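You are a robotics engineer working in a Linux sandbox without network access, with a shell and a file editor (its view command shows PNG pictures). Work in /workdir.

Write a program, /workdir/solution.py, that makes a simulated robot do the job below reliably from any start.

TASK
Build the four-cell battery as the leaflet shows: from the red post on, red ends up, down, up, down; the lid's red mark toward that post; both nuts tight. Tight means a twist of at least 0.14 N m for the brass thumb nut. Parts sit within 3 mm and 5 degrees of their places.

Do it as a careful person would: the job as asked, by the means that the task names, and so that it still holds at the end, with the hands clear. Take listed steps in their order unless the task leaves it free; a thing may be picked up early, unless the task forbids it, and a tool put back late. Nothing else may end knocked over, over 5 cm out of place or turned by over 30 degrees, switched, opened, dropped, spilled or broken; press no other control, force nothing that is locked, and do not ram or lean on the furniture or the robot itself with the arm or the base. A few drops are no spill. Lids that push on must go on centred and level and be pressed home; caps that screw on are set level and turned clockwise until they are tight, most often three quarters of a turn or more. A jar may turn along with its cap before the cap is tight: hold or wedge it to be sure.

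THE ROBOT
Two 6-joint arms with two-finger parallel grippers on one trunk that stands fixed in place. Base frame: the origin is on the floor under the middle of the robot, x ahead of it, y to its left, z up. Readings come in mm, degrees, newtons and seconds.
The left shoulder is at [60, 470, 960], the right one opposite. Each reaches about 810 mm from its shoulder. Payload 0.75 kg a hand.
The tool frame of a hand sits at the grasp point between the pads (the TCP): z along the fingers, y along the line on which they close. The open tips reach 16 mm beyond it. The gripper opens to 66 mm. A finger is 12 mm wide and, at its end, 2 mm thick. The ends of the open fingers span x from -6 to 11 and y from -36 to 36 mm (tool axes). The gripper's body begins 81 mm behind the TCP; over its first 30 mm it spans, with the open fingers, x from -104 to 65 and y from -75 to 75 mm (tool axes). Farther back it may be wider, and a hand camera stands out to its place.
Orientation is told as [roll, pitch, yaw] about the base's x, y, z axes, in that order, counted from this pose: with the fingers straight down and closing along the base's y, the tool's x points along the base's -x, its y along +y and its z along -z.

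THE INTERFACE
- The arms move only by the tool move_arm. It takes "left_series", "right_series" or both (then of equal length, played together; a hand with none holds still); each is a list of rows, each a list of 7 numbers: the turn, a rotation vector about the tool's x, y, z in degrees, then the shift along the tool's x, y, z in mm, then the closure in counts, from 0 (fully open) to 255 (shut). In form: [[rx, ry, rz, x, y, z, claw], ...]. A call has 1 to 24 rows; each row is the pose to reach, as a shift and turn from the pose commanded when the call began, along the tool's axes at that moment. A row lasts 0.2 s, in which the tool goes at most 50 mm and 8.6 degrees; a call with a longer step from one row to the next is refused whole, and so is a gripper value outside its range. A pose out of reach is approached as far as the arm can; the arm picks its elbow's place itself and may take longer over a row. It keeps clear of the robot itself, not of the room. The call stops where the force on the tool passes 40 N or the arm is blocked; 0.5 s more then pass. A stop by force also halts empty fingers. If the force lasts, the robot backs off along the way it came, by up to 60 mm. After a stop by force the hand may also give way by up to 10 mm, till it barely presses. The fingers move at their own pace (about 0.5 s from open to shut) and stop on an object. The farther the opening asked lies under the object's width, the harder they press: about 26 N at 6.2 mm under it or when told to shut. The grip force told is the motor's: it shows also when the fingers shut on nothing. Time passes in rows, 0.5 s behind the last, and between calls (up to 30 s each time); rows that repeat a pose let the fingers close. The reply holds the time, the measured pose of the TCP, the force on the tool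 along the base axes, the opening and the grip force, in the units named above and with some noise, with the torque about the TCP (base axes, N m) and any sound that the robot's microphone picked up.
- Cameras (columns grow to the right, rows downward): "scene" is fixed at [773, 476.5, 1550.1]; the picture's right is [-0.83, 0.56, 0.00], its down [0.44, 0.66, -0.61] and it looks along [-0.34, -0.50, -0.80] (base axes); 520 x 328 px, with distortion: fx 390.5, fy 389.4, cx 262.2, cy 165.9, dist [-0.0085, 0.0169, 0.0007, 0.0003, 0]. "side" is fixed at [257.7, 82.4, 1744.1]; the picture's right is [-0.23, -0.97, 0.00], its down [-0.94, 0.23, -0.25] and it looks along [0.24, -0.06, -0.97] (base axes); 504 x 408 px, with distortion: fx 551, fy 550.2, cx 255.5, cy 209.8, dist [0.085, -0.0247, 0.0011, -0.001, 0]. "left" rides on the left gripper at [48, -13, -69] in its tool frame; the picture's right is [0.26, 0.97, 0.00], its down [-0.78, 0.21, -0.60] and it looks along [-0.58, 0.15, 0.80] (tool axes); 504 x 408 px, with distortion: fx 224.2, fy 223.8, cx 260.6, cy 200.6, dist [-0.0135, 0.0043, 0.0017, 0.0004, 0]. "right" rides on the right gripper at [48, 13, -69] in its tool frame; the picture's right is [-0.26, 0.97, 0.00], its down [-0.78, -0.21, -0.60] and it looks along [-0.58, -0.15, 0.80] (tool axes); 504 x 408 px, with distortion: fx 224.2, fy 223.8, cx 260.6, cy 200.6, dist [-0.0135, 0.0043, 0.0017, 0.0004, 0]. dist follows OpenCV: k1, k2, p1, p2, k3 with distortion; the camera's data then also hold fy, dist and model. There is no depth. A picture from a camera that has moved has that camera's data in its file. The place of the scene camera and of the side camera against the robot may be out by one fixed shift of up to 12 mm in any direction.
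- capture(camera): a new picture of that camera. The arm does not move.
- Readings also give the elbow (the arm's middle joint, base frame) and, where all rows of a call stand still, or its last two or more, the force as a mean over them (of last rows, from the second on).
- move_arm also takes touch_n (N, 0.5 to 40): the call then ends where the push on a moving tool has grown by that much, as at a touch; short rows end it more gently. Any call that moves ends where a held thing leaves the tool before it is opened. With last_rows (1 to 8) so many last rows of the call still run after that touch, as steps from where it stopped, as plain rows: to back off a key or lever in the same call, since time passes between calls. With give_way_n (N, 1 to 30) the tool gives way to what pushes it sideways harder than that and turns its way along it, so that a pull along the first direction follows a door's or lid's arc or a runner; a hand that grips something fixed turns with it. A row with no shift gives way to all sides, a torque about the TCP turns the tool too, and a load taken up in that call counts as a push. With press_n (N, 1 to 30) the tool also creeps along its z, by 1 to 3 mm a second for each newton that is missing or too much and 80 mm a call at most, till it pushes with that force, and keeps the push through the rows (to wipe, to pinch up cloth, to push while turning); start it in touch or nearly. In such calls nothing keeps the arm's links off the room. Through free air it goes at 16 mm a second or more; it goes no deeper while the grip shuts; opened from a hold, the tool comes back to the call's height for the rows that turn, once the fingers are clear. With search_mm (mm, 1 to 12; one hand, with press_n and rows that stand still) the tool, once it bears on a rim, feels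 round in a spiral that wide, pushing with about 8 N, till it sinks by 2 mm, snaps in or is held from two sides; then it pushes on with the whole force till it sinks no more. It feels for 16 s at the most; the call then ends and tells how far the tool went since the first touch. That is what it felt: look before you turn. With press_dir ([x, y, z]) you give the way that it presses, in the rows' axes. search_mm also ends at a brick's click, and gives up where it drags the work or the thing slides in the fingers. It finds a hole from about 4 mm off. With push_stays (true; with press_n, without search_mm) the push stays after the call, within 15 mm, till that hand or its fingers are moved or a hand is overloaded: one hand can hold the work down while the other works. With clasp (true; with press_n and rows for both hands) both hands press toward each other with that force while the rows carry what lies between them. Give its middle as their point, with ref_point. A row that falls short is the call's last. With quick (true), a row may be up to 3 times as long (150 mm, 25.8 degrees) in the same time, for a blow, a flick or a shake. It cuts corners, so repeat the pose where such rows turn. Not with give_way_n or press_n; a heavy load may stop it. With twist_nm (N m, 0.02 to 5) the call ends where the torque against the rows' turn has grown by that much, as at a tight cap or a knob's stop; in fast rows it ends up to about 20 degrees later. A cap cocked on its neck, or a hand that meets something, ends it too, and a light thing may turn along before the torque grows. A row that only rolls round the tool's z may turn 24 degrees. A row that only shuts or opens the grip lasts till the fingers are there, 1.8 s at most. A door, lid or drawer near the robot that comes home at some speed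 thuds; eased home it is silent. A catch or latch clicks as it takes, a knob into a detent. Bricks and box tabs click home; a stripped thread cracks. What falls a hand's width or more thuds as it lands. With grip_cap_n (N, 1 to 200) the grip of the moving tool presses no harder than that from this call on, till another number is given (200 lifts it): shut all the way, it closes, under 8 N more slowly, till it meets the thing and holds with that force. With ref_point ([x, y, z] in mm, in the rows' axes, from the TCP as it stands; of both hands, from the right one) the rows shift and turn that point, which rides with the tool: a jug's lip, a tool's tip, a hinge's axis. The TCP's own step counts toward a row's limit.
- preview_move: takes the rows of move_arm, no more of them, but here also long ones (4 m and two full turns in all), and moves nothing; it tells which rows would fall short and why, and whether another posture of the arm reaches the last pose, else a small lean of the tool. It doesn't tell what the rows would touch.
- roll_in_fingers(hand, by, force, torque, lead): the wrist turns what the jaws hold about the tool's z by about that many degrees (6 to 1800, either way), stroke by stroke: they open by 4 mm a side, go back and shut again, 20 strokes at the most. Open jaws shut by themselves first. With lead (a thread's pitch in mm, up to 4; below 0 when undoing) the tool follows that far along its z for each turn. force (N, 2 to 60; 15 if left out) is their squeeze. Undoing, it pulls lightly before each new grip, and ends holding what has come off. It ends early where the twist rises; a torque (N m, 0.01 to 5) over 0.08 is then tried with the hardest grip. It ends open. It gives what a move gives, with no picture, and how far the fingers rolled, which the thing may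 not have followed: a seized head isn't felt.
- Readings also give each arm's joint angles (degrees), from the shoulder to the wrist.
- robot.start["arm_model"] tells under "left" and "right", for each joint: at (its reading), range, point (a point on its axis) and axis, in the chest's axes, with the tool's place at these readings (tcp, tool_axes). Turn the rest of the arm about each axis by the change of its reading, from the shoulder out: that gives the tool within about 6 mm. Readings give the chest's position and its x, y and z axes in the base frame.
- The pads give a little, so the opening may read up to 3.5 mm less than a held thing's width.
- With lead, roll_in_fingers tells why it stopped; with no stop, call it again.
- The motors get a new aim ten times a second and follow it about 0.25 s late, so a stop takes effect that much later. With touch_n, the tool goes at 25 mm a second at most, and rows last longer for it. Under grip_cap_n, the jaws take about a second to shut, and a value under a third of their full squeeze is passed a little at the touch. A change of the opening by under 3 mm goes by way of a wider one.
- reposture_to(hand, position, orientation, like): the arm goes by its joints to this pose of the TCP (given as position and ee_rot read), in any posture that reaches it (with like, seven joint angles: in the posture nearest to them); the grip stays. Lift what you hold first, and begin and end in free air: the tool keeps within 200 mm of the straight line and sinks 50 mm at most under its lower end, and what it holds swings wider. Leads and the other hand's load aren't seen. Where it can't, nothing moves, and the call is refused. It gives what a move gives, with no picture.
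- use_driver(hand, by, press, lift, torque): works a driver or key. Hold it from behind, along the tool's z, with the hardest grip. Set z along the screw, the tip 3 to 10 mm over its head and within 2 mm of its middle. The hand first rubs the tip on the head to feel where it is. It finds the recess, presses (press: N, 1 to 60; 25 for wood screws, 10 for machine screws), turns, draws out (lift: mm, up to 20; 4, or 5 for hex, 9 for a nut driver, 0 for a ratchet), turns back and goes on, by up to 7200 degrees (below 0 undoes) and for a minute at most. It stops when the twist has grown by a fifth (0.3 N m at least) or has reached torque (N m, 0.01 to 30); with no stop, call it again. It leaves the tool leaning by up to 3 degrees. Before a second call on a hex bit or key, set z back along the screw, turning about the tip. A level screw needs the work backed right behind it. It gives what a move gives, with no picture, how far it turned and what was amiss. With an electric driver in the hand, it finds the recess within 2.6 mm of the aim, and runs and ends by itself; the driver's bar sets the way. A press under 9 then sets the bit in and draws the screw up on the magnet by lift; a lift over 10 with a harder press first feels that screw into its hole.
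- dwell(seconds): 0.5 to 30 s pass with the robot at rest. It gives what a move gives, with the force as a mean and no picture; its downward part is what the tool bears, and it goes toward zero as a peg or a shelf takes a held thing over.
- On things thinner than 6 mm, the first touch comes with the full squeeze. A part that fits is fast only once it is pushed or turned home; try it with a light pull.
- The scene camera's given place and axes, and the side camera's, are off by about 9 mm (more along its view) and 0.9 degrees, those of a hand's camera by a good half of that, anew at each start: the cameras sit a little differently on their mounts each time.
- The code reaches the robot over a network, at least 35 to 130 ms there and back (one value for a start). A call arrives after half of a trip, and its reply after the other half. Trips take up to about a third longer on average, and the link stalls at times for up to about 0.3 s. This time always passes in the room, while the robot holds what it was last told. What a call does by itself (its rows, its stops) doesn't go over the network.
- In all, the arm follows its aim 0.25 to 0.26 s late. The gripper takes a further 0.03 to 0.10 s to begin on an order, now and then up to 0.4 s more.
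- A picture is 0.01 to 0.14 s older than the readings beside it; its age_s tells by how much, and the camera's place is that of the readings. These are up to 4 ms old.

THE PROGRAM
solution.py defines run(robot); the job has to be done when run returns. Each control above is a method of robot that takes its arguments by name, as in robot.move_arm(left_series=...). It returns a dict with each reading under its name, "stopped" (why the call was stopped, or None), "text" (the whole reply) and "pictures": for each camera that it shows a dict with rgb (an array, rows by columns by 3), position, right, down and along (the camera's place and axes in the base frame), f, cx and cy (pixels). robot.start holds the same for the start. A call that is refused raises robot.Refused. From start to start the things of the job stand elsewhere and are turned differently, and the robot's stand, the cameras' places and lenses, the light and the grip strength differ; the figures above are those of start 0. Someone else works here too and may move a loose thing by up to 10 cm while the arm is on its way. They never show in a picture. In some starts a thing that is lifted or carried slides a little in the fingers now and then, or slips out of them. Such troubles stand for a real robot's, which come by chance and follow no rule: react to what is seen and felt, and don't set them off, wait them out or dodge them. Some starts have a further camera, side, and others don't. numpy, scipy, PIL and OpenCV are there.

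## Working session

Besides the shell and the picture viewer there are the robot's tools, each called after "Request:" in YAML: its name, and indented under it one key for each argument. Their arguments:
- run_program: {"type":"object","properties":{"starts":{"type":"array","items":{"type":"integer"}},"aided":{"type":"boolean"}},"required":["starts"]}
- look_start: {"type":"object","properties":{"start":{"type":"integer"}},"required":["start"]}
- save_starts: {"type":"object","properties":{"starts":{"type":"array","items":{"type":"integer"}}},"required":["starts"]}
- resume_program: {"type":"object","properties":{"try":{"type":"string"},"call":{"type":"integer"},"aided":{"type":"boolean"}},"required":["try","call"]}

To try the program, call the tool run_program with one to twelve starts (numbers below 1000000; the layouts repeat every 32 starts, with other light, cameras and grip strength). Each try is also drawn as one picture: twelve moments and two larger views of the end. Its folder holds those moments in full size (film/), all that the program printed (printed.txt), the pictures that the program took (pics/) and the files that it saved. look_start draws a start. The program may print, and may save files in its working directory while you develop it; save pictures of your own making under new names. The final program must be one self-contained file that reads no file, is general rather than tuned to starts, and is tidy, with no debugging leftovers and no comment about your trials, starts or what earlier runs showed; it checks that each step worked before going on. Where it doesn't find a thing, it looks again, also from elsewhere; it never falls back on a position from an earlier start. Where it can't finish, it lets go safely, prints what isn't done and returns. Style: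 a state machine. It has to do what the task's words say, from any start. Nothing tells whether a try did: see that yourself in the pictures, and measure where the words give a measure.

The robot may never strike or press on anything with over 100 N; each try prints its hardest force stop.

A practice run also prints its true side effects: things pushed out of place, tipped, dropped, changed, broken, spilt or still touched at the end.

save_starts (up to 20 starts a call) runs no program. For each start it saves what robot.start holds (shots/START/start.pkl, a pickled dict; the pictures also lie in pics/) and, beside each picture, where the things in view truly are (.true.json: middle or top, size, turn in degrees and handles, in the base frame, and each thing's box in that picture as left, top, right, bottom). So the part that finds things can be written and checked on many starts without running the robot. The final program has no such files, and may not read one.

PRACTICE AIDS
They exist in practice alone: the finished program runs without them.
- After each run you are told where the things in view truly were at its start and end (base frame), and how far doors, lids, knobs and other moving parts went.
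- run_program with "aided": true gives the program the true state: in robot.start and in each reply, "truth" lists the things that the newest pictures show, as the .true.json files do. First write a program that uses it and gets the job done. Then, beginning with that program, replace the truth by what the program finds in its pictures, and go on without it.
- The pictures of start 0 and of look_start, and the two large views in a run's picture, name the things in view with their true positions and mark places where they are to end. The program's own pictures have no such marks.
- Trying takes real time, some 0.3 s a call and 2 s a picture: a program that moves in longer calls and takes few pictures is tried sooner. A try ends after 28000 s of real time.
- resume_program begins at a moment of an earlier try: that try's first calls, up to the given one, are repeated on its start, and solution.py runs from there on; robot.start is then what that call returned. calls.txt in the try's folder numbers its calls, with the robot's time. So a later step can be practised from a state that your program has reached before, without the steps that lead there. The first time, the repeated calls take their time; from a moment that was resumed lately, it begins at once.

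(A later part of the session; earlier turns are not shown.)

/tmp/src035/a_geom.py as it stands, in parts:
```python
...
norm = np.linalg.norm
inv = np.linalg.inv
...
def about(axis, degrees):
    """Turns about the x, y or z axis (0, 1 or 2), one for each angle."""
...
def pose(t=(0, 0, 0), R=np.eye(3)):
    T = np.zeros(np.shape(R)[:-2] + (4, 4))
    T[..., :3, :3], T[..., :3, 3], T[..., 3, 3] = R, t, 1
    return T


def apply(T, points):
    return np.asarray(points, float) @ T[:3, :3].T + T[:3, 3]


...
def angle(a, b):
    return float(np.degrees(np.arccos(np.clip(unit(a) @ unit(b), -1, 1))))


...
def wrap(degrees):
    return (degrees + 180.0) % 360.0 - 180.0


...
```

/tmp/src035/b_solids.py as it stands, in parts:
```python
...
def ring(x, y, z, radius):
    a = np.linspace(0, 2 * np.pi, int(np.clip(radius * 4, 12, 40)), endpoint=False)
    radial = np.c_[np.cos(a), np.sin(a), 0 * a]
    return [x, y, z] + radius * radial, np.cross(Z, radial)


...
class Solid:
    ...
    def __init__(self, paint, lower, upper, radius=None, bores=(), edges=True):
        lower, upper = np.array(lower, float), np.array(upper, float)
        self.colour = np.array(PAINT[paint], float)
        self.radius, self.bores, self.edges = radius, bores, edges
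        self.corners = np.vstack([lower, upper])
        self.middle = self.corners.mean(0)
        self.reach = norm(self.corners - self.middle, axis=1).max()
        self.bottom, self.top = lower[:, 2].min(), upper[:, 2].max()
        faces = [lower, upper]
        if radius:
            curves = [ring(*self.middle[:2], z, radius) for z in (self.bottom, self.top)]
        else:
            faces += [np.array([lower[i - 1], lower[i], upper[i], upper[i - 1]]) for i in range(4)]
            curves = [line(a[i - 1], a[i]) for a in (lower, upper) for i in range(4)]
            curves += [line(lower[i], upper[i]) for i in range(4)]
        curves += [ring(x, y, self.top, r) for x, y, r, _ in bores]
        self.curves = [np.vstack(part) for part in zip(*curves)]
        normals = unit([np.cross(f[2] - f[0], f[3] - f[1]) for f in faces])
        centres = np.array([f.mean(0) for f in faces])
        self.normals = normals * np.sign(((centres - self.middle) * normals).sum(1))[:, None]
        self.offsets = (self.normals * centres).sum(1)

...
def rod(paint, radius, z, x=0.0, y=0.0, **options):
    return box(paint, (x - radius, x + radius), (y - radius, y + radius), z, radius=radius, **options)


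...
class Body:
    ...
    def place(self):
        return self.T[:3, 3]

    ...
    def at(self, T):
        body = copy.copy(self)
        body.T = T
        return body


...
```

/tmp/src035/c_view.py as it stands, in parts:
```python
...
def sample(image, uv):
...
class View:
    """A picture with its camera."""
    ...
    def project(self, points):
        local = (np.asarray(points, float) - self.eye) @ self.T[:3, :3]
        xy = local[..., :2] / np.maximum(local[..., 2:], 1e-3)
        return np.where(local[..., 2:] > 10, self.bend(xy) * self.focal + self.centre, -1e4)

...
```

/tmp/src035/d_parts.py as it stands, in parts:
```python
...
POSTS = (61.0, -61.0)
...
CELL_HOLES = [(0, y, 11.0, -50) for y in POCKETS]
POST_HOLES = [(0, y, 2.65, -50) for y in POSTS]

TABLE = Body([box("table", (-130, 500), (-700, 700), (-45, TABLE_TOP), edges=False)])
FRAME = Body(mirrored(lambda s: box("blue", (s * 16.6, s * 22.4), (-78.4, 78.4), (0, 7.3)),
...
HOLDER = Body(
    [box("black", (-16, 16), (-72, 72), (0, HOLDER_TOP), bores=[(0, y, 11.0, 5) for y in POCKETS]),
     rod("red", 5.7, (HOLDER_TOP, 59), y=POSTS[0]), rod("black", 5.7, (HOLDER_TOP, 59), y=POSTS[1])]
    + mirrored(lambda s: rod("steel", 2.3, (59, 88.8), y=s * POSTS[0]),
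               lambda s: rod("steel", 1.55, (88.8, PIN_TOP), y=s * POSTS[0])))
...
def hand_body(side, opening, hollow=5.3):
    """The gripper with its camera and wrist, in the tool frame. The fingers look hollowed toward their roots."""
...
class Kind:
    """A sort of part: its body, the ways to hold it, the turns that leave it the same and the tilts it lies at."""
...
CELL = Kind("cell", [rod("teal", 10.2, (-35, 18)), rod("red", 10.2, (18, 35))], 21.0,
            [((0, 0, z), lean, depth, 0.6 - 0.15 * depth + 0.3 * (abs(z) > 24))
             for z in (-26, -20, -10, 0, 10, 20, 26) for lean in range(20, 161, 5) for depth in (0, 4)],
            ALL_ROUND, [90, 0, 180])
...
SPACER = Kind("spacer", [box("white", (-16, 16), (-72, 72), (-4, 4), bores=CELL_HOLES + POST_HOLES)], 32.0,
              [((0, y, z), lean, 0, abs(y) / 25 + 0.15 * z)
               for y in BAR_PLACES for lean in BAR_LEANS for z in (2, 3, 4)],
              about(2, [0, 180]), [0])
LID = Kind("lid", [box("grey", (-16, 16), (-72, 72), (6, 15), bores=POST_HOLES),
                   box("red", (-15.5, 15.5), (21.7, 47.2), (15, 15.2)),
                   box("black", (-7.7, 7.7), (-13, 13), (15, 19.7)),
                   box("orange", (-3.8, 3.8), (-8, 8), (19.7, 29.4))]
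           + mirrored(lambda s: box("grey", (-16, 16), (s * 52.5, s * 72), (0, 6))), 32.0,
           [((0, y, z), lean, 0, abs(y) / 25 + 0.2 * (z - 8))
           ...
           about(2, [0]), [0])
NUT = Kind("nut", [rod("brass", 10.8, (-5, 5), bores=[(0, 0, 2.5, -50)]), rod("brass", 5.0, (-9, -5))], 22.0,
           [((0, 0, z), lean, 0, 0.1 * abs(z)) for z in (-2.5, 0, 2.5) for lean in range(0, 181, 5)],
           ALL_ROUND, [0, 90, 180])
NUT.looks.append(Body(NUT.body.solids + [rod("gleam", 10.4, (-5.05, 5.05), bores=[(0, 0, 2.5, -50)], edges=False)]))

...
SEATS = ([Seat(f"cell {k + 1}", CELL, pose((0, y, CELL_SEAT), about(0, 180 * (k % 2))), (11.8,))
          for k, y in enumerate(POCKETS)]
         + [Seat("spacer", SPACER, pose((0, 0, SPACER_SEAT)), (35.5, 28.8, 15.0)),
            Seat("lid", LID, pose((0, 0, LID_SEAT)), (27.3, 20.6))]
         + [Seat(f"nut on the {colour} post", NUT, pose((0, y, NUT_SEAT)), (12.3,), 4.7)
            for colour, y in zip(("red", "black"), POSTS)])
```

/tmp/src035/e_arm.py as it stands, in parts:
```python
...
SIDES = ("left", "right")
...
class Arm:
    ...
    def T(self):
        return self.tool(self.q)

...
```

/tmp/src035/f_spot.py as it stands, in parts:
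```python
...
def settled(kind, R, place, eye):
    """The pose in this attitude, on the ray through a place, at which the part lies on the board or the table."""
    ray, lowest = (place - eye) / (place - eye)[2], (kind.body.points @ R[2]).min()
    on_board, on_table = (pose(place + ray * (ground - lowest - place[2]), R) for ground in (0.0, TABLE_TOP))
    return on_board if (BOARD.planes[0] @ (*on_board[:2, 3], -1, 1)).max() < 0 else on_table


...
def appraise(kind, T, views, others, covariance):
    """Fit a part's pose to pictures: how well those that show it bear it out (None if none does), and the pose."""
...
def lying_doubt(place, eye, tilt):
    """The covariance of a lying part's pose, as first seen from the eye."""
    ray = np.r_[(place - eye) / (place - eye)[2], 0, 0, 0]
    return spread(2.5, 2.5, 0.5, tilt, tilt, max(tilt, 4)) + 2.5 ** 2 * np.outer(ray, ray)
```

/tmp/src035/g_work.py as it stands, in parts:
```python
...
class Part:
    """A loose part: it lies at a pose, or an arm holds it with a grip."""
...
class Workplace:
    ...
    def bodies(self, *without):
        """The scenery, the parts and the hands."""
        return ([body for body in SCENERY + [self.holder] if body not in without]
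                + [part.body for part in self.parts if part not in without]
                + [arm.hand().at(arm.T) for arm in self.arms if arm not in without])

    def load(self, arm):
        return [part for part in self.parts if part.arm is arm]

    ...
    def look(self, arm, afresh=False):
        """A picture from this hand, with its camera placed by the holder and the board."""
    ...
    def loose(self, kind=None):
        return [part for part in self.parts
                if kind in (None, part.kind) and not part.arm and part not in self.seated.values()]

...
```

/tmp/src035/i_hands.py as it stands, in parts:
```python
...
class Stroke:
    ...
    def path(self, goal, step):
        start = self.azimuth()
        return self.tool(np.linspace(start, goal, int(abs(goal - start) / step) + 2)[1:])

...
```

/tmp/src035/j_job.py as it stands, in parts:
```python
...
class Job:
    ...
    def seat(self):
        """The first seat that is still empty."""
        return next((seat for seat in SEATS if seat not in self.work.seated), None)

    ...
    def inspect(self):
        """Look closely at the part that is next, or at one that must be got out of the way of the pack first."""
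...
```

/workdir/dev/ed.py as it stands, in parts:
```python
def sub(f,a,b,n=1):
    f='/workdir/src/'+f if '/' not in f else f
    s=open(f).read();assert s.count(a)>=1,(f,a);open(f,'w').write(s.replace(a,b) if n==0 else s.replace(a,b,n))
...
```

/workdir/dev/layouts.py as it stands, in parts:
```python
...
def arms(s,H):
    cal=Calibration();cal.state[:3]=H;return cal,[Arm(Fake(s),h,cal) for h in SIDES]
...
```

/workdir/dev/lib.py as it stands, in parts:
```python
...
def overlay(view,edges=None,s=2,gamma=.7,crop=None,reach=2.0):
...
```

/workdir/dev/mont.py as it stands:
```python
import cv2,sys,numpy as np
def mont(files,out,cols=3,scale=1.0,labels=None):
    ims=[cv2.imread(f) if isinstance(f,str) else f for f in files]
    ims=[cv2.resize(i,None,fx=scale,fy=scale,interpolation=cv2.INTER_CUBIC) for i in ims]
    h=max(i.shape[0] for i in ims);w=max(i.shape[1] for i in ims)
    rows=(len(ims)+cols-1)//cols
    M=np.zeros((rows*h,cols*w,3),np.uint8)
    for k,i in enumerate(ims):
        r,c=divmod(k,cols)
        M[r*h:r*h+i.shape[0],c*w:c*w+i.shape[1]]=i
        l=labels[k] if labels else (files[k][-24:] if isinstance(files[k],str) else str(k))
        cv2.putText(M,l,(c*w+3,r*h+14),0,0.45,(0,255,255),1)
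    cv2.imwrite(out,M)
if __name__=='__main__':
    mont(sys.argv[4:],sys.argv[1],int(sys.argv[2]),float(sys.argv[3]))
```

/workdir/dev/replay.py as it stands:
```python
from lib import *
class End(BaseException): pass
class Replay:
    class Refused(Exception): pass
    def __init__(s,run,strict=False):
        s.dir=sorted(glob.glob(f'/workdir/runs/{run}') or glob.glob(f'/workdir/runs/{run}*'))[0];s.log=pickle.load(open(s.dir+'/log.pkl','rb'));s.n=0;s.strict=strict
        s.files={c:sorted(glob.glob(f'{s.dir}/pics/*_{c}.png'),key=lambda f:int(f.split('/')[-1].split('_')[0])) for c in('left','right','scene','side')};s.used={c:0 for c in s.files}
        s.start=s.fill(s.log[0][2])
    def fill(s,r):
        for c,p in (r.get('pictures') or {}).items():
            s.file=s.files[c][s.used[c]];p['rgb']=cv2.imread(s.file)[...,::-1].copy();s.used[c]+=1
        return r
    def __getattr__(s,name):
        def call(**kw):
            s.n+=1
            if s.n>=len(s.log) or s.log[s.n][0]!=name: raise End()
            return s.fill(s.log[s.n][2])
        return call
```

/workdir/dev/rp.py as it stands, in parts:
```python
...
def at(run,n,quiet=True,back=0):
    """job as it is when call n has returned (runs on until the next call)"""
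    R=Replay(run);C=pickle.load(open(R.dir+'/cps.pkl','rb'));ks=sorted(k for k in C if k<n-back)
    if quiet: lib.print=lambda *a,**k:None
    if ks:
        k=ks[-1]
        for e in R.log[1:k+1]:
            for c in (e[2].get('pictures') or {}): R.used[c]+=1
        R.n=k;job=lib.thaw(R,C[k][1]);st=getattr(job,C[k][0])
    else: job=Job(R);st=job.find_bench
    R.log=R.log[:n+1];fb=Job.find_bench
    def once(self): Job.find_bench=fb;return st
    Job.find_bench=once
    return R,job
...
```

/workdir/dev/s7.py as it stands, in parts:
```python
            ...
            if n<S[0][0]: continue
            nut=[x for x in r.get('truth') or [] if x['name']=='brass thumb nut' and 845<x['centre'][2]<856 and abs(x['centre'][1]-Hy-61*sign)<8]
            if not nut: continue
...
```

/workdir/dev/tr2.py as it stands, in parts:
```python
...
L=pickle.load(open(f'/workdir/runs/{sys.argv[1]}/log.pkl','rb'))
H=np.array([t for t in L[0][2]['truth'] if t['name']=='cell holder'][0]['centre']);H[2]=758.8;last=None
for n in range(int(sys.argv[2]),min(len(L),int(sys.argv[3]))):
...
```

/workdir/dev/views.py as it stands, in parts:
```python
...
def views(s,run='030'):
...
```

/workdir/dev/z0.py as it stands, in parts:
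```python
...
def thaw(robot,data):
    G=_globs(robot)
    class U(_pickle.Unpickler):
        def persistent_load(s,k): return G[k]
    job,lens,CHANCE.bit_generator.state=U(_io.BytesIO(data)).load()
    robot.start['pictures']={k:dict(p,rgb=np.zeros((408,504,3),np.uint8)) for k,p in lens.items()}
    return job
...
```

```bash
cd /workdir/dev; export OMP_NUM_THREADS=1; cat > n1.py <<'E'
"""n1.py: data set of nut inspections -> /tmp/nuts.pkl"""
from rp import *
out=[]
for d in sorted(glob.glob('/workdir/runs/03[0-5]_*')):
    run=os.path.basename(d)
    try: C=pickle.load(open(d+'/cps.pkl','rb'));R=Replay(run)
    except Exception as e: pr(run,repr(e)[:60]);continue
    ks=sorted(C)
    files={}
    used=dict.fromkeys(R.files,0)
    for n,e in enumerate(R.log):
        for c in (e[2].get('pictures') or {}): files[n]=R.files[c][used[c]];used[c]+=1
    H=[t for t in R.log[0][2].get('truth',[]) if t['name']=='cell holder']
    if not H: continue
    for k in ks:
        if C[k][0]!='inspect': continue
        try: job=lib.thaw(R,C[k][1])
        except Exception as e: pr(run,k,repr(e)[:80]);break
        if job.seat is None or job.seat.kind is not NUT: continue
        W=job.work;views=[];n=k
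        while len(views)<2 and n+1<len(R.log) and n<k+14:
            n+=1;name,kw,r=R.log[n]
            if name=='capture':
                p=r['pictures'][kw['camera']];p['rgb']=cv2.imread(files[n])[...,::-1].copy()
                W.picture=lambda c,p=p:View(p)
                v=W.look(W.arms[SIDES.index(kw['camera'])]);views.append((dict(p,rgb=None),files[n],v.T,[(a.side,a.opening,a.T) for a in W.arms],v.share));truth=r.get('truth')
            else: W.readings.update({a:b for a,b in r.items() if a!='pictures'})
        if len(views)<2 or not truth: continue
        h=np.array(H[0]['centre']);h[2]=758.8;B=pose(h,about(2,wrap(H[0]['yaw']+90) if abs(wrap(H[0]['yaw']+90))<90 else wrap(H[0]['yaw']-90)))
        nuts=[(apply(inv(B),np.array(t['centre'])),t['tilt']) for t in truth if t['name']=='brass thumb nut']
        if not W.loose(NUT) or not nuts: continue
        part=min(W.loose(NUT),key=lambda p:norm(p.place-job.seat.T[:3,3]))
        c,t=min(nuts,key=lambda x:norm(x[0]-part.place))
        out.append(dict(run=run,k=k,views=views,T=part.T,holder=W.holder.T,parts=[(p.kind.name,p.T) for p in W.parts if p is not part],truth=(c,t),seat=SEATS.index(job.seat)))
        pr(run,k,part.place.round(),c.round(),t,[round(v[-1],2) for v in views],flush=True)
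pickle.dump(out,open('/tmp/nuts.pkl','wb'))
E
python3 n1.py 2>&1 | tail -90
```

```text
033_start12 702 [-47.  64.   9.] [-46.  64.  10.] 90 [0.77, 0.65]
033_start12 743 [-48.  63.  11.] [-46.  64.  10.] 90 [0.68, 0.82]
033_start12 781 [-31.  64.   9.] [-30.  63.   8.] 14 [0.53, 0.6]
033_start12 843 [-100.   98.    2.] [-102.  101.    1.] 90 [0.73, 0.75]
033_start12 872 [-100.   96.    2.] [-102.  101.    1.] 90 [0.55, 0.69]
033_start14 343 [-108.  -60.    0.] [-108.  -59.   -2.] 0 [0.88, 0.86]
033_start14 501 [-0. 61. 94.] [36. 61. 89.] 25 [0.41, 0.58]
033_start14 531 [ 124. -220.    0.] [ 126. -221.   -2.] 0 [0.0, 0.0]
033_start14 587 [-62.  93.   9.] [-62.  93.   9.] 42 [0.54, 0.54]
033_start20 333 [-93.  -2.   0.] [-92.  -2.  -1.] 21 [0.96, 0.79]
033_start20 524 [-118.  115.    0.] [-118.  123.   -2.] 180 [0.73, 0.91]
033_start21 334 [-113. -138.    0.] [-113. -138.   -2.] 0 [0.73, 0.73]
033_start21 480 [-0. 61. 94.] [21. 60. 92.] 15 [0.58, 0.63]
033_start21 514 [  53. -278.    9.] [  52. -278.    7.] 0 [0.0, 0.56]
033_start22 323 [-61.  18.   9.] [-61.  18.   7.] 0 [1.0, 0.79]
033_start22 494 [-101.  149.    2.] [-99. 149.   1.] 90 [0.77, 0.86]
033_start22 507 [-98. 148.   0.] [-99. 149.   1.] 90 [0.85, 0.8]
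033_start26 319 [-59.  -7.   9.] [-58.  -5.   7.] 0 [0.93, 0.9]
033_start26 514 [-114. -111.    0.] [-113. -117.   -2.] 0 [0.93, 0.0]
033_start28 337 [-99. 124.   2.] [-97. 132.   1.] 90 [0.83, 0.86]
033_start28 494 [-1. 61. 94.] [35. 62. 89.] 24 [0.29, 0.5]
033_start28 521 [-113. -215.    0.] [-113. -215.   -2.] 0 [0.98, 0.98]
033_start28 632 [39. 65. 11.] [77. 68. 16.] 92 [0.48, 0.56]
033_start3 354 [-62.  69.   9.] [-62.  69.   7.] 0 [0.69, 0.86]
033_start3 483 [ 1. 62. 94.] [22. 60. 91.] 15 [0.5, 0.66]
033_start3 515 [ -95. -141.    0.] [ -95. -140.   -1.] 18 [0.73, 0.63]
033_start3 570 [-72.  73.   9.] [-72.  67.   7.] 180 [0.56, 0.68]
033_start30 320 [-107.   45.    0.] [-107.   44.   -2.] 0 [0.89, 0.84]
033_start30 501 [-98. -39.   0.] [-99. -42.   1.] 90 [0.86, 0.6]
033_start30 512 [-100.  -43.    1.] [-99. -42.   1.] 90 [0.88, 1.0]
033_start30 523 [-101.  -43.   -2.] [-99. -42.   1.] 90 [0.93, 0.79]
033_start63 322 [-121.  149.    0.] [-119.  145.   -2.] 180 [0.86, 0.9]
033_start63 515 [-98. 184.   0.] [-97. 185.   0.] 40 [0.83, 0.86]
033_start8 417 [-97. 223.   0.] [-97. 223.  -2.] 0 [0.79, 0.86]
033_start8 593 [ -89. -259.    2.] [ -93. -257.    1.] 56 [0.82, 0.55]
034_start10 492 [-63.  13.   9.] [-63.  13.   7.] 0 [0.51, 0.89]
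034_start10 747 [-112.  163.    0.] [-112.  163.   -2.] 0 [0.78, 0.83]
034_start28 336 [-99. 132.   2.] [-97. 132.   1.] 90 [0.86, 0.81]
034_start28 346 [-97. 132.  -1.] [-97. 132.   1.] 90 [0.84, 0.74]
034_start28 540 [-114. -197.    2.] [-113. -215.   -2.] 0 [0.75, 0.37]
034_start28 547 [-113. -215.    0.] [-113. -215.   -2.] 0 [0.79, 0.0]
034_start3 341 [-62.  70.   9.] [-64.  69.   7.] 0 [0.69, 0.86]
034_start3 515 [ -95. -141.    1.] [ -95. -140.   -1.] 18 [0.83, 0.55]
035_start32 483 [-45. -17.   9.] [-45. -17.   7.] 0 [0.87, 0.87]
035_start32 728 [ -96. -144.    3.] [ -95. -142.   -1.] 16 [0.87, 0.71]
035_start32 1145 [ -2. -64.  93.] [ -1. -61.  90.] 0 [0.6, 0.79]
035_start34 311 [-74. -40.   9.] [-74. -40.   7.] 0 [0.91, 0.78]
035_start34 552 [-113.  -11.    0.] [-113.  -11.   -2.] 0 [0.83, 0.71]
035_start34 618 [ -0. -61.  97.] [-41. -58.   7.] 0 [0.96, 0.59]
035_start34 629 [-40. -55.   9.] [-41. -58.   7.] 0 [0.8, 0.77]
035_start34 1022 [  0. -63.  96.] [ -1. -61.  90.] 0 [0.59, 0.31]
035_start34 1192 [  0. -63.  96.] [ -1. -61.  90.] 0 [0.56, 0.46]
035_start34 1284 [  0. -63.  96.] [  1. -58.  90.] 0 [0.69, 0.36]
035_start34 1452 [  1. -63.  96.] [  0. -59.  90.] 0 [0.65, 0.44]
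035_start34 1607 [  1. -63.  97.] [  1. -58.  90.] 0 [0.47, 0.59]
035_start34 1778 [  0. -62.  97.] [  0. -58.  90.] 0 [0.66, 0.42]
035_start36 326 [  45. -114.    9.] [  45. -114.    7.] 0 [1.0, 0.7]
035_start36 506 [ -97. -144.    0.] [ -97. -144.   -2.] 0 [0.82, 0.84]
035_start37 372 [-83. 129.   9.] [-84. 129.   7.] 0 [0.69, 0.86]
035_start37 577 [ -32. -128.    9.] [ -32. -127.    7.] 0 [0.52, 0.56]
035_start39 342 [-45.  -0.   9.] [-44.   0.   7.] 0 [0.7, 0.92]
035_start39 573 [-113. -143.    0.] [-113. -143.   -2.] 0 [0.88, 0.88]
035_start43 343 [-82.  77.   9.] [-83.  78.   7.] 0 [0.7, 0.89]
035_start43 558 [ 0. 61. 94.] [ 0. 61. 90.] 0 [0.65, 0.69]
035_start43 600 [  74. -229.    2.] [  74. -247.   -1.] 17 [0.0, 0.47]
035_start43 607 [  75. -248.   -0.] [  74. -247.   -1.] 17 [0.71, 0.68]
035_start45 340 [ -26. -106.    9.] [ -25. -104.    7.] 0 [0.87, 0.7]
035_start45 556 [-102. -111.    0.] [-102. -110.   -2.] 0 [0.77, 0.51]
035_start45 796 [ 0. 58. 93.] [-1. 61. 90.] 0 [0.62, 0.93]
035_start45 919 [-1. 58. 93.] [-1. 61. 90.] 0 [0.77, 0.96]
035_start47 318 [-44. -16.   9.] [-44. -16.   7.] 0 [0.86, 0.81]
035_start47 498 [-100.   72.    0.] [-100.   72.   -2.] 0 [0.66, 0.87]
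035_start48 366 [-61.  34.  12.] [-60.  37.  10.] 90 [0.67, 0.91]
035_start48 380 [-62.  36.  10.] [-60.  37.  10.] 90 [0.86, 0.84]
035_start48 605 [-123.   -8.   -2.] [-122.   -7.   -2.] 180 [0.89, 0.91]
035_start48 645 [ -1. -62.  87.] [ -1. -61.  90.] 180 [0.52, 0.65]
035_start48 686 [ -1. -60.  87.] [ -1. -60.  90.] 180 [0.64, 0.56]
035_start48 743 [-62.  36.   9.] [-64.  35.  10.] 90 [0.67, 0.88]
035_start49 323 [-103.  219.    0.] [-103.  221.   -2.] 0 [0.86, 0.79]
035_start49 559 [ -13. -133.    9.] [ -12. -139.    7.] 0 [0.56, 0.0]
035_start49 604 [  1. -61.  97.] [  1. -61.  95.] 0 [0.69, 0.36]
035_start49 616 [  1. -61.  97.] [  1. -61.  95.] 0 [0.67, 0.39]
035_start49 625 [  0. -61.  96.] [  1. -61.  95.] 0 [0.67, 0.37]
035_start50 593 [-58.  57.   9.] [-58.  57.   7.] 0 [0.73, 0.9]
035_start50 820 [-91. 116.   2.] [-94. 120.   1.] 49 [0.83, 0.82]
035_start59 394 [-83.  26.   9.] [-83.  26.   7.] 0 [0.8, 0.67]
035_start59 404 [-83.  28.   9.] [-59.  73.   7.] 0 [0.8, 0.53]
035_start59 411 [-59.  75.   9.] [-59.  73.   7.] 0 [0.7, 0.81]
035_start59 456 [-63.  70.   7.] [-65.  72.   7.] 0 [0.85, 0.59]
035_start59 650 [-105.  112.    0.] [-106.  111.   -2.] 0 [0.8, 0.75]
```

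```bash
cd /workdir/dev; export OMP_NUM_THREADS=1; cat > n2.py <<'E'
"""n2.py [part/parts]: examine on the data set; margins between upright and upside down"""
from lib import *
D=pickle.load(open('/tmp/nuts.pkl','rb'));K={k.name:k for k in(CELL,SPACER,LID,NUT)}
def load(d):
    views=[]
    for p,f,T,hands,sh in d['views']:
        v=View(dict(p,rgb=cv2.imread(f)[...,::-1].copy()));v.T=T;v.hands=[hand_body(s,round(2*o)/2).at(H) for s,o,H in hands];views.append(v)
    W=Workplace.__new__(Workplace);W.arms=[];W.holder=HOLDER.at(d['holder']);W.parts=[Part(K[n],T) for n,T in d['parts']];W.seated={}
    return W,views
if __name__=='__main__':
  for i,d in enumerate(D):
    c,t=d['truth']
    if t not in(0,180) or norm((c-d['T'][:3,3])[:2])>12 or c[2]>50: continue
    W,views=load(d);others=W.bodies();m=[]
    for tilt in(t,180-t):
        T=settled(NUT,about(1,tilt),d['T'][:3,3],views[0].eye)
        m.append(appraise(NUT,T,views,others,lying_doubt(T[:3,3],views[0].eye,1))[0] or 0)
    print(i,d['run'][2:],t,f'{m[0]:.2f} {m[0]-m[1]:.2f}','BAD' if m[0]-m[1]<.08 else '',end=' | ',flush=True)
E
time python3 n2.py; python3 - <<'E'
from ed import *
import inspect,ed
print(inspect.getsource(ed))
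E
```

```text
0 1_start0 0 1.18 0.13  | 3 1_start11 0 1.15 0.21  | 8 1_start16 180 1.25 0.09  | 16 1_start30 0 1.08 0.16  | 17 3_start10 0 1.21 0.13  | 19 3_start10 0 1.18 0.26  | 23 3_start10 0 1.03 -0.11 BAD | 24 3_start12 0 1.19 0.10  | 26 3_start12 0 1.26 0.15  | 34 3_start14 0 1.09 -0.01 BAD | 36 3_start14 0 1.34 -0.07 BAD | 39 3_start20 180 1.14 0.21  | 40 3_start21 0 1.20 0.07 BAD | 42 3_start21 0 1.27 0.11  | 43 3_start22 0 1.19 0.44  | 46 3_start26 0 1.18 0.13  | 47 3_start26 0 1.19 0.15  | 50 3_start28 0 1.22 0.05 BAD | 52 3_start3 0 1.16 0.16  | 55 3_start3 180 1.25 0.03 BAD | 56 3_start30 0 1.25 0.15  | 60 3_start63 180 1.23 0.23  | 62 3_start8 0 1.13 0.22  | 64 4_start10 0 1.23 0.27  | 65 4_start10 0 1.18 0.22  | 69 4_start28 0 1.14 0.23  | 70 4_start3 0 1.15 0.14  | 72 5_start32 0 1.14 0.12  | 75 5_start34 0 1.42 0.17  | 76 5_start34 0 1.12 -0.03 BAD | 78 5_start34 0 1.17 0.17  | 85 5_start36 0 1.26 0.10  | 86 5_start36 0 1.10 0.12  | 87 5_start37 0 1.12 0.28  | 88 5_start37 0 1.02 -0.23 BAD | 89 5_start39 0 1.28 0.12  | 90 5_start39 0 1.20 0.16  | 91 5_start43 0 1.36 0.15  | 95 5_start45 0 1.21 0.15  | 96 5_start45 0 1.16 0.18  | 99 5_start47 0 1.16 0.10  | 100 5_start47 0 0.99 0.40  | 103 5_start48 180 1.17 -0.02 BAD | 107 5_start49 0 0.81 0.07 BAD | 108 5_start49 0 1.27 0.38  | 112 5_start50 0 1.24 0.18  | 114 5_start59 0 1.32 0.14  | 116 5_start59 0 1.22 0.49  | 117 5_start59 0 1.20 0.19  | 118 5_start59 0 0.94 0.05 BAD | def sub(f,a,b,n=1):
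    f='/workdir/src/'+f if '/' not in f else f
    s=open(f).read();assert s.count(a)>=1,(f,a);open(f,'w').write(s.replace(a,b) if n==0 else s.replace(a,b,n))
def between(f,a,b,new):
    f='/workdir/src/'+f if '/' not in f else f
    s=open(f).read();i=s.index(a);j=s.index(b,i) if b else len(s);open(f,'w').write(s[:i]+new+s[j:])

real	0m11.050s
user	0m10.906s
sys	0m0.116s
```

```bash
cd /workdir/dev; export OMP_NUM_THREADS=1; cat > n3.py <<'E'
"""n3.py idx...: crops of data set items"""
from n2 import *
ims=[];labels=[]
for i in map(int,sys.argv[1:]):
    d=D[i];W,views=load(d)
    for v in views:
        c=d['truth'][0];s=v.focal[0]/norm(c-v.eye);w=44*s
        im=overlay(v,None,s=150/w,crop=(v.project(c),w,w));ims.append(cv2.resize(im,(150,150)));labels.append(f"{i} t{d['truth'][1]} e{90-angle(v.eye-c,Z):.0f}")
mont(ims,'/workdir/pics/a.png',8,1,labels)
E
python3 n3.py 0 3 8 16 23 34 36 39 40 43 50 55 60 76 88 103 107 118 104 105 100 116 86 99
```

```text
(no output)
```

View /workdir/pics/a.png

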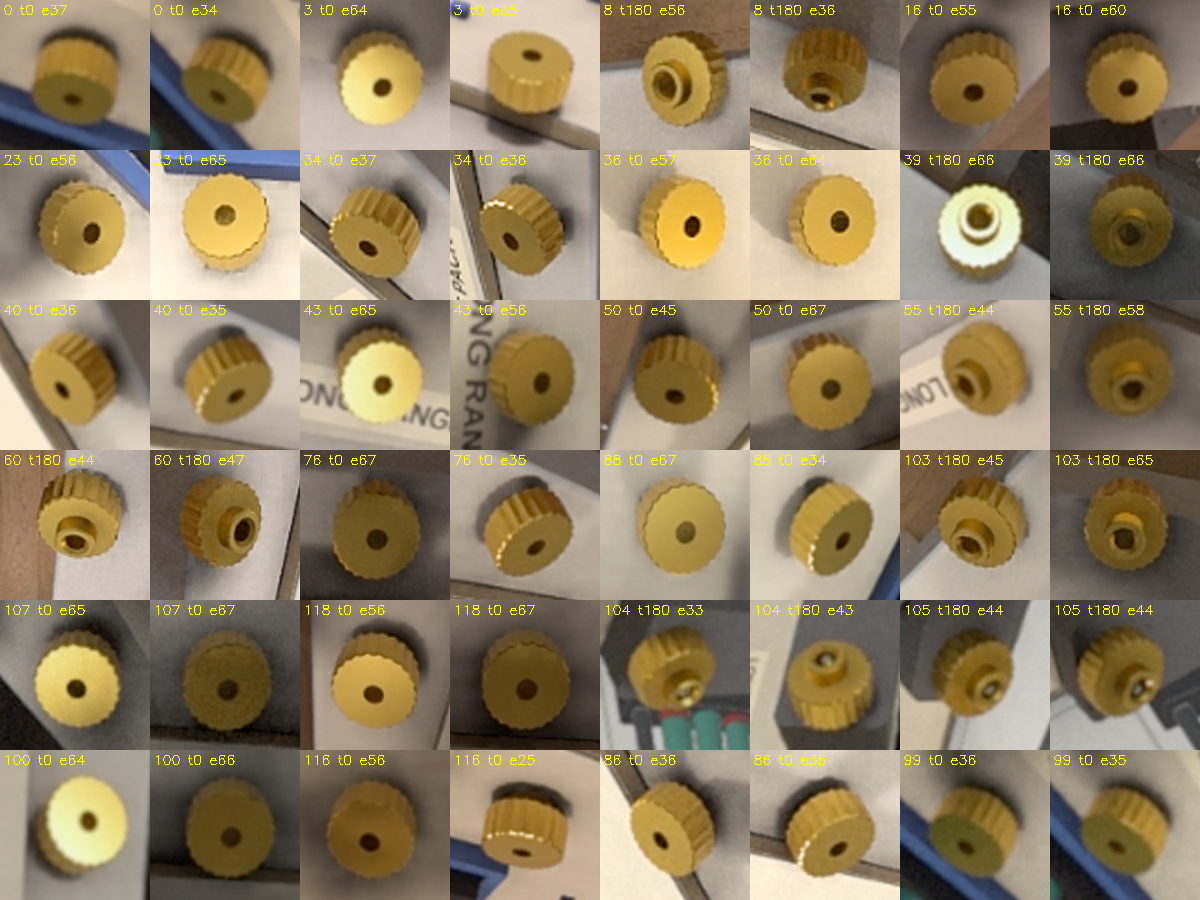

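```bash
cd /workdir/dev; export OMP_NUM_THREADS=1; python3 - <<'E'
from ed import *
sub('b_solids.py','curves += [ring(x, y, self.top, r) for x, y, r, _ in bores]','curves += [ring(x, y, z, r) for x, y, r, floor in bores for z in (self.top, self.bottom) if z > floor]')
sub('d_parts.py','''NUT = Kind("nut", [rod("brass", 10.8, (-5, 5), bores=[(0, 0, 2.5, -50)]), rod("brass", 5.0, (-9, -5))], 22.0,''',
'''NUT = Kind("nut", [rod("brass", 10.8, (-5, 5), bores=THREAD), rod("brass", 5.0, (-9, -5), bores=THREAD)], 22.0,''')
sub('d_parts.py','rod("gleam", 10.4, (-5.05, 5.05), bores=[(0, 0, 2.5, -50)], edges=False)','rod("gleam", 10.4, (-5.05, 5.05), bores=THREAD, edges=False)')
sub('d_parts.py','POST_HOLES = [(0, y, 2.65, -50) for y in POSTS]\n','POST_HOLES = [(0, y, 2.65, -50) for y in POSTS]\nTHREAD = [(0, 0, 2.5, -50)]\n')
E
time python3 n2.py
```

```text
0 1_start0 0 1.18 0.16  | 3 1_start11 0 1.15 0.27  | 8 1_start16 180 1.27 0.11  | 16 1_start30 0 1.08 0.20  | 17 3_start10 0 1.21 0.18  | 19 3_start10 0 1.18 0.32  | 23 3_start10 0 1.03 -0.06 BAD | 24 3_start12 0 1.19 0.14  | 26 3_start12 0 1.26 0.19  | 34 3_start14 0 1.09 0.03 BAD | 36 3_start14 0 1.34 -0.00 BAD | 39 3_start20 180 1.14 -0.03 BAD | 40 3_start21 0 1.20 0.15  | 42 3_start21 0 1.27 0.17  | 43 3_start22 0 1.19 0.46  | 46 3_start26 0 1.18 0.16  | 47 3_start26 0 1.21 0.21  | 50 3_start28 0 1.22 0.09  | 52 3_start3 0 1.16 0.20  | 55 3_start3 180 1.30 0.09  | 56 3_start30 0 1.25 0.22  | 60 3_start63 180 1.31 0.31  | 62 3_start8 0 1.13 0.27  | 64 4_start10 0 1.23 0.34  | 65 4_start10 0 1.18 0.20  | 69 4_start28 0 1.15 0.23  | 70 4_start3 0 1.15 0.19  | 72 5_start32 0 1.14 0.15  | 75 5_start34 0 1.40 0.20  | 76 5_start34 0 1.13 0.03 BAD | 78 5_start34 0 1.17 0.21  | 85 5_start36 0 1.28 0.17  | 86 5_start36 0 1.10 0.16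  | 87 5_start37 0 1.12 0.34  | 88 5_start37 0 1.04 -0.16 BAD | 89 5_start39 0 1.28 0.18  | 90 5_start39 0 1.20 0.26  | 91 5_start43 0 1.36 0.23  | 95 5_start45 0 1.21 0.17  | 96 5_start45 0 1.16 0.34  | 99 5_start47 0 1.16 0.14  | 100 5_start47 0 0.76 0.22  | 103 5_start48 180 1.21 0.05 BAD | 107 5_start49 0 0.82 0.09  | 108 5_start49 0 1.27 0.52  | 112 5_start50 0 1.24 0.23  | 114 5_start59 0 1.32 0.20  | 116 5_start59 0 1.22 0.28  | 117 5_start59 0 1.20 0.25  | 118 5_start59 0 0.95 0.13  | 
real	0m11.433s
user	0m11.301s
sys	0m0.128s
```

```bash
cd /workdir/dev; export OMP_NUM_THREADS=1; cat > n4.py <<'E'
from n2 import *
def roughness(view,T,r0=3.9,r1=7.5,span=2.0):
    side=np.sign((view.eye-T[:3,3])@T[:3,2])
    a=np.linspace(0,2*np.pi,32,endpoint=False);radial=np.c_[np.cos(a),np.sin(a),0*a]
    face=np.vstack([r*radial for r in np.linspace(r0,r1,5)]);hole=1.2*radial[::4]
    shifts=np.array([(x,y,5*side) for x in np.arange(-span,span+.1,.5) for y in np.arange(-span,span+.1,.5)])
    light=np.log(cv2.GaussianBlur(view.rgb,(0,0),.6).mean(-1)+14)
    f,h=(sample(light,view.project(apply(T,p+shifts[:,None])))[...,0] for p in(face,hole))
    A=np.c_[np.ones(len(face)),face[:,:2],face[:,:2]**2,face[:,0]*face[:,1]][:,:3]
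    res=f-(A@np.linalg.lstsq(A,f.T,rcond=None)[0]).T
    depth=f.mean(1)-h.mean(1);ratio=res.std(1)/np.maximum(depth,1e-3);k=ratio.argmin()
    return ratio[k],res.std(1)[k],depth[k]
if __name__=='__main__':
  rows=[]
  for i,d in enumerate(D):
    c,t=d['truth']
    if t not in(0,180) or norm((c-d['T'][:3,3])[:2])>12: continue
    W,views=load(d);others=W.bodies();m=[]
    for tilt in(0,180):
        T=settled(NUT,about(1,tilt),d['T'][:3,3],views[0].eye) if c[2]<50 else pose(d['T'][:3,3],about(1,tilt))
        r=[]
        for v in views:
            T=appraise(NUT,T,[v],others,lying_doubt(T[:3,3],views[0].eye,1))[1];r.append(roughness(v,T))
        m.append(r)
    rows.append((t,c[2]>50,i,m))
  for t,post,i,m in sorted(rows,key=lambda r:r[:3]): print(t,'P' if post else '',i,*[' '.join(f'{a:.2f}({b:.3f})' for a,b,c in r) for r in m],sep='  ')
E
time python3 n4.py
```

```text
0    0  0.03(0.018) 0.03(0.017)  0.03(0.019) 0.03(0.017)
0    3  0.02(0.024) 0.01(0.009)  0.02(0.024) 0.01(0.011)
0    16  0.01(0.014) 0.02(0.022)  0.01(0.015) 0.02(0.022)
0    17  0.00(0.005) 0.01(0.008)  0.00(0.005) 0.01(0.009)
0    19  0.01(0.019) 0.00(0.007)  0.01(0.018) 0.00(0.007)
0    23  0.04(0.048) 0.01(0.006)  0.04(0.047) 0.01(0.006)
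0    24  0.01(0.012) 0.05(0.026)  0.01(0.016) 0.04(0.025)
0    26  0.01(0.008) 0.01(0.017)  0.01(0.009) 0.01(0.018)
0    34  0.01(0.011) 0.02(0.017)  0.01(0.012) 0.02(0.017)
0    36  0.00(0.007) 0.01(0.008)  0.00(0.007) 0.01(0.008)
0    40  0.01(0.014) 0.02(0.015)  0.01(0.017) 0.02(0.015)
0    42  0.01(0.014) 0.02(0.019)  0.01(0.015) 0.02(0.019)
0    43  0.01(0.012) 0.02(0.022)  0.01(0.012) 0.02(0.022)
0    46  0.03(0.023) 0.02(0.015)  0.02(0.022) 0.02(0.014)
0    47  0.01(0.011) 0.00(0.005)  0.01(0.011) 0.00(0.005)
0    50  0.01(0.012) 0.02(0.019)  0.01(0.012) 0.02(0.019)
0    52  0.01(0.008) 0.03(0.025)  0.01(0.011) 0.03(0.024)
0    56  0.01(0.012) 0.01(0.015)  0.01(0.014) 0.01(0.014)
0    62  0.03(0.050) 0.02(0.018)  0.03(0.048) 0.02(0.018)
0    64  0.01(0.020) 0.03(0.026)  0.01(0.021) 0.03(0.026)
0    65  0.04(0.057) 0.01(0.013)  0.04(0.056) 0.01(0.014)
0    69  0.03(0.029) 0.01(0.010)  0.03(0.028) 0.02(0.013)
0    70  0.01(0.009) 0.03(0.024)  0.01(0.009) 0.03(0.025)
0    72  0.03(0.026) 0.03(0.024)  0.03(0.026) 0.03(0.023)
0    75  0.03(0.023) 0.01(0.009)  0.03(0.023) 0.01(0.009)
0    76  0.02(0.017) 0.01(0.012)  0.02(0.017) 0.01(0.012)
0    78  0.02(0.019) 0.01(0.008)  0.02(0.022) 0.01(0.008)
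0    85  0.02(0.014) 0.01(0.013)  0.02(0.014) 0.01(0.014)
0    86  0.01(0.017) 0.01(0.015)  0.01(0.016) 0.01(0.015)
0    87  0.01(0.010) 0.01(0.013)  0.01(0.010) 0.01(0.013)
0    88  0.02(0.011) 0.01(0.011)  0.02(0.011) 0.01(0.011)
0    89  0.05(0.053) 0.01(0.012)  0.05(0.052) 0.01(0.012)
0    90  0.01(0.014) 0.02(0.017)  0.01(0.015) 0.02(0.017)
0    91  0.01(0.010) 0.01(0.011)  0.01(0.010) 0.01(0.011)
0    95  0.01(0.012) 0.03(0.021)  0.01(0.013) 0.03(0.022)
0    96  0.01(0.010) 0.02(0.017)  0.01(0.011) 0.03(0.017)
0    99  0.03(0.024) 0.03(0.020)  0.04(0.025) 0.03(0.021)
0    100  0.00(0.005) 0.02(0.012)  0.07(0.072) 0.02(0.012)
0    107  0.01(0.021) 0.04(0.029)  0.01(0.022) 0.04(0.029)
0    108  0.01(0.015) 0.00(0.005)  0.01(0.015) 0.00(0.005)
0    112  0.01(0.008) 0.02(0.015)  0.01(0.009) 0.02(0.015)
0    114  0.01(0.008) 0.01(0.009)  0.01(0.006) 0.01(0.010)
0    116  0.03(0.034) 0.02(0.017)  0.03(0.033) 0.02(0.018)
0    117  0.01(0.011) 0.02(0.024)  0.01(0.013) 0.02(0.024)
0    118  0.01(0.015) 0.03(0.020)  0.01(0.014) 0.03(0.020)
0  P  2  0.02(0.018) 0.01(0.008)  0.02(0.017) 0.01(0.008)
0  P  6  0.02(0.019) 0.01(0.019)  0.02(0.020) 0.01(0.019)
0  P  7  0.02(0.021) 0.02(0.018)  0.02(0.019) 0.02(0.019)
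0  P  9  0.01(0.010) 0.01(0.006)  0.01(0.010) 0.01(0.006)
0  P  10  0.02(0.013) 0.01(0.008)  0.02(0.013) 0.01(0.007)
0  P  11  0.01(0.009) 0.01(0.006)  0.01(0.010) 0.01(0.006)
0  P  12  0.01(0.011) 0.01(0.006)  0.01(0.011) 0.01(0.006)
0  P  13  0.01(0.011) 0.01(0.007)  0.01(0.010) 0.01(0.006)
0  P  74  0.02(0.015) 0.01(0.010)  0.02(0.015) 0.01(0.010)
0  P  79  0.02(0.015) 0.01(0.009)  0.02(0.015) 0.01(0.009)
0  P  80  0.02(0.014) 0.01(0.010)  0.02(0.014) 0.01(0.010)
0  P  81  0.02(0.012) 0.01(0.009)  0.02(0.012) 0.01(0.009)
0  P  82  0.01(0.011) 0.01(0.011)  0.01(0.012) 0.01(0.010)
0  P  83  0.02(0.012) 0.01(0.010)  0.02(0.011) 0.01(0.010)
0  P  84  0.01(0.010) 0.01(0.011)  0.01(0.010) 0.01(0.010)
0  P  92  0.01(0.006) 0.01(0.007)  0.01(0.007) 0.01(0.007)
0  P  97  0.01(0.012) 0.02(0.016)  0.01(0.011) 0.02(0.017)
0  P  98  0.01(0.009) 0.02(0.015)  0.01(0.009) 0.02(0.015)
0  P  109  0.05(0.051) 0.00(0.007)  0.05(0.051) 0.00(0.007)
0  P  110  0.05(0.054) 0.01(0.009)  0.05(0.054) 0.01(0.009)
0  P  111  0.06(0.056) 0.01(0.009)  0.06(0.057) 0.01(0.008)
180    8  0.28(0.253) 0.53(0.217)  0.30(0.273) 0.25(0.130)
180    39  0.14(0.187) 0.19(0.121)  0.14(0.189) 0.20(0.121)
180    55  0.46(0.185) 0.09(0.085)  0.49(0.193) 0.09(0.085)
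180    60  0.27(0.241) 0.65(0.320)  0.44(0.278) 0.56(0.317)
180    103  0.55(0.224) 0.16(0.127)  0.55(0.224) 0.16(0.126)
180  P  104  0.30(0.151) 0.48(0.129)  0.30(0.152) 0.50(0.130)
180  P  105  0.58(0.138) 0.35(0.137)  0.60(0.138) 0.35(0.137)
real	0m20.255s
user	0m20.165s
sys	0m0.128s
```

```bash
cd /workdir; for d in runs/03[45]*; do grep -B0 "fNO" $d/out.txt | sed "s/^/${d:9} /" | cut -c1-230; done
```

```text
start10 #set_in c765 t1935  L771:0.78 f1.00/0.6mm1d R772:0.67 fNO L777:0.78 f0.83/0.6mm1d R778:0.69 f0.65/2.5mm1d 
start28 #take c286 t752  pick right 40@-90 q88 R289:0.63 fNO 
start28 --
start28 #take c340 t916  pick left 10@-179 q101 L344:1.00 fNO 
start3 #take c520 t1403  pick right 16@176 q117 R523:0.81 f0.42/1.6mm0d R525:0.96 f0.46/0.4mm0d R529:0.98 fNO R530:0.98 
start3 --
start3 #set_in c530 t1433  R535:0.76 fNO L536:0.79 f0.71/1.7mm1d R538:0.89 fNO L539:0.83 f0.48/0.5mm0d 
start32 #take c373 t984  pick right 55@-90 q82 R376:0.66 fNO 
start32 --
start32 #set_in c455 t1180  L462:1.00 f0.73/0.4mm0d R463:0.73 fNO L469:0.85 f0.81/0.6mm0d R470:0.69 f0.63/0.3mm0d 
start32 --
start32 #take c734 t1821  pick right 62@-179 q102 R738:0.86 f0.47/3.2mm0d R740:0.89 f0.47/0.3mm0d R744:0.84 fNO R745:0.83 
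start34 #set_in c62 t225  R66:0.00 f0.65/0.5mm0d L67:0.69 f0.88/3.1mm2d R71:0.68 f0.82/3.0mm1d L72:0.72 fNO 
start34 --
start34 #carry c567 t1449  R570:0.74 f0.85/0.8mm0d L573:0.86 f0.52/1.2mm0d L575:0.86 f0.37/1.3mm0d L590:0.90 fNO L591:0.90 
start34 --
start34 #set_in c591 t1493  L596:0.52 fNO R597:0.71 fNO 
start34 --
start34 #set_in c599 t1514  L603:0.29 f0.53/0.9mm0d R604:0.81 fNO L606:0.26 f0.60/0.2mm1d R607:0.78 fNO 
start34 --
start34   L615:0.60 fNO R616:0.84 fNO 
start37   R612:0.71 f0.38/4.4mm2d L613:0.89 fNO sit [-3.0 -1.5 2.8 0.6 -1.7 0.0] 
start47 #set_in c227 t623  R233:0.75 f0.76/1.2mm1d L234:0.75 f0.70/1.5mm0d R237:0.66 f0.72/1.4mm1d L238:0.78 fNO 
start48 #take c373 t987  pick left 14@177 q60 L376:0.79 f0.36/0.7mm0d L378:0.77 fNO 
start48 --
start48 #set_in c708 t1816  L712:0.48 f0.44/1.4mm2d R713:0.33 fNO L716:0.50 
start48 --
start48 #set_in c720 t1846  L724:0.11 f0.47/1.9mm3d R725:0.35 fNO L727:0.63 
start48 --
start48 #regrasp c731 t1875  L734:0.83 fNO L735:0.64 
start49 #take c565 t1439  pick right 0@-165 q87 R569:0.00 f0.79/1.2mm0d R572:0.00 f0.85/0.3mm0d R576:0.00 fNO R577:0.00 
start49 --
start49 #set_in c577 t1471  R582:1.00 fNO L583:0.64 f0.52/1.6mm0d R585:0.89 fNO L586:0.64 f0.74/1.0mm1d 
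start49 --
start49 #screw_down c596 t1505  stroke right 180 0 R601:0.86 f0.42/0.6mm0d R603:0.82 fNO 
start49 --
start49 #screw_down c609 t1545  stroke right 180 0 R612:0.92 f0.51/0.7mm0d R614:0.81 fNO 
start49 --
start49 #screw_down c621 t1580  stroke right 180 0 R624:0.88 fNO 
start50 #set_in c835 t2018  L839:0.33 f0.58/0.6mm2d R840:0.82 fNO L842:0.25 f0.51/0.3mm0d R843:0.75 f0.59/1.3mm0d 
start59 #set_in c57 t201  L61:0.00 f0.63/0.1mm1d R62:0.65 fNO L65:0.68 f0.40/0.7mm1d R66:0.76 f0.72/0.4mm1d 
start59 --
start59 #take c400 t1014  pick right 15@-127 q94 R403:0.83 fNO 
start59 --
start59 #set_in c475 t1262  R479:0.74 f0.57/0.9mm1d L480:0.84 fNO R482:0.76 f0.57/0.9mm1d L483:0.88 fNO 
```

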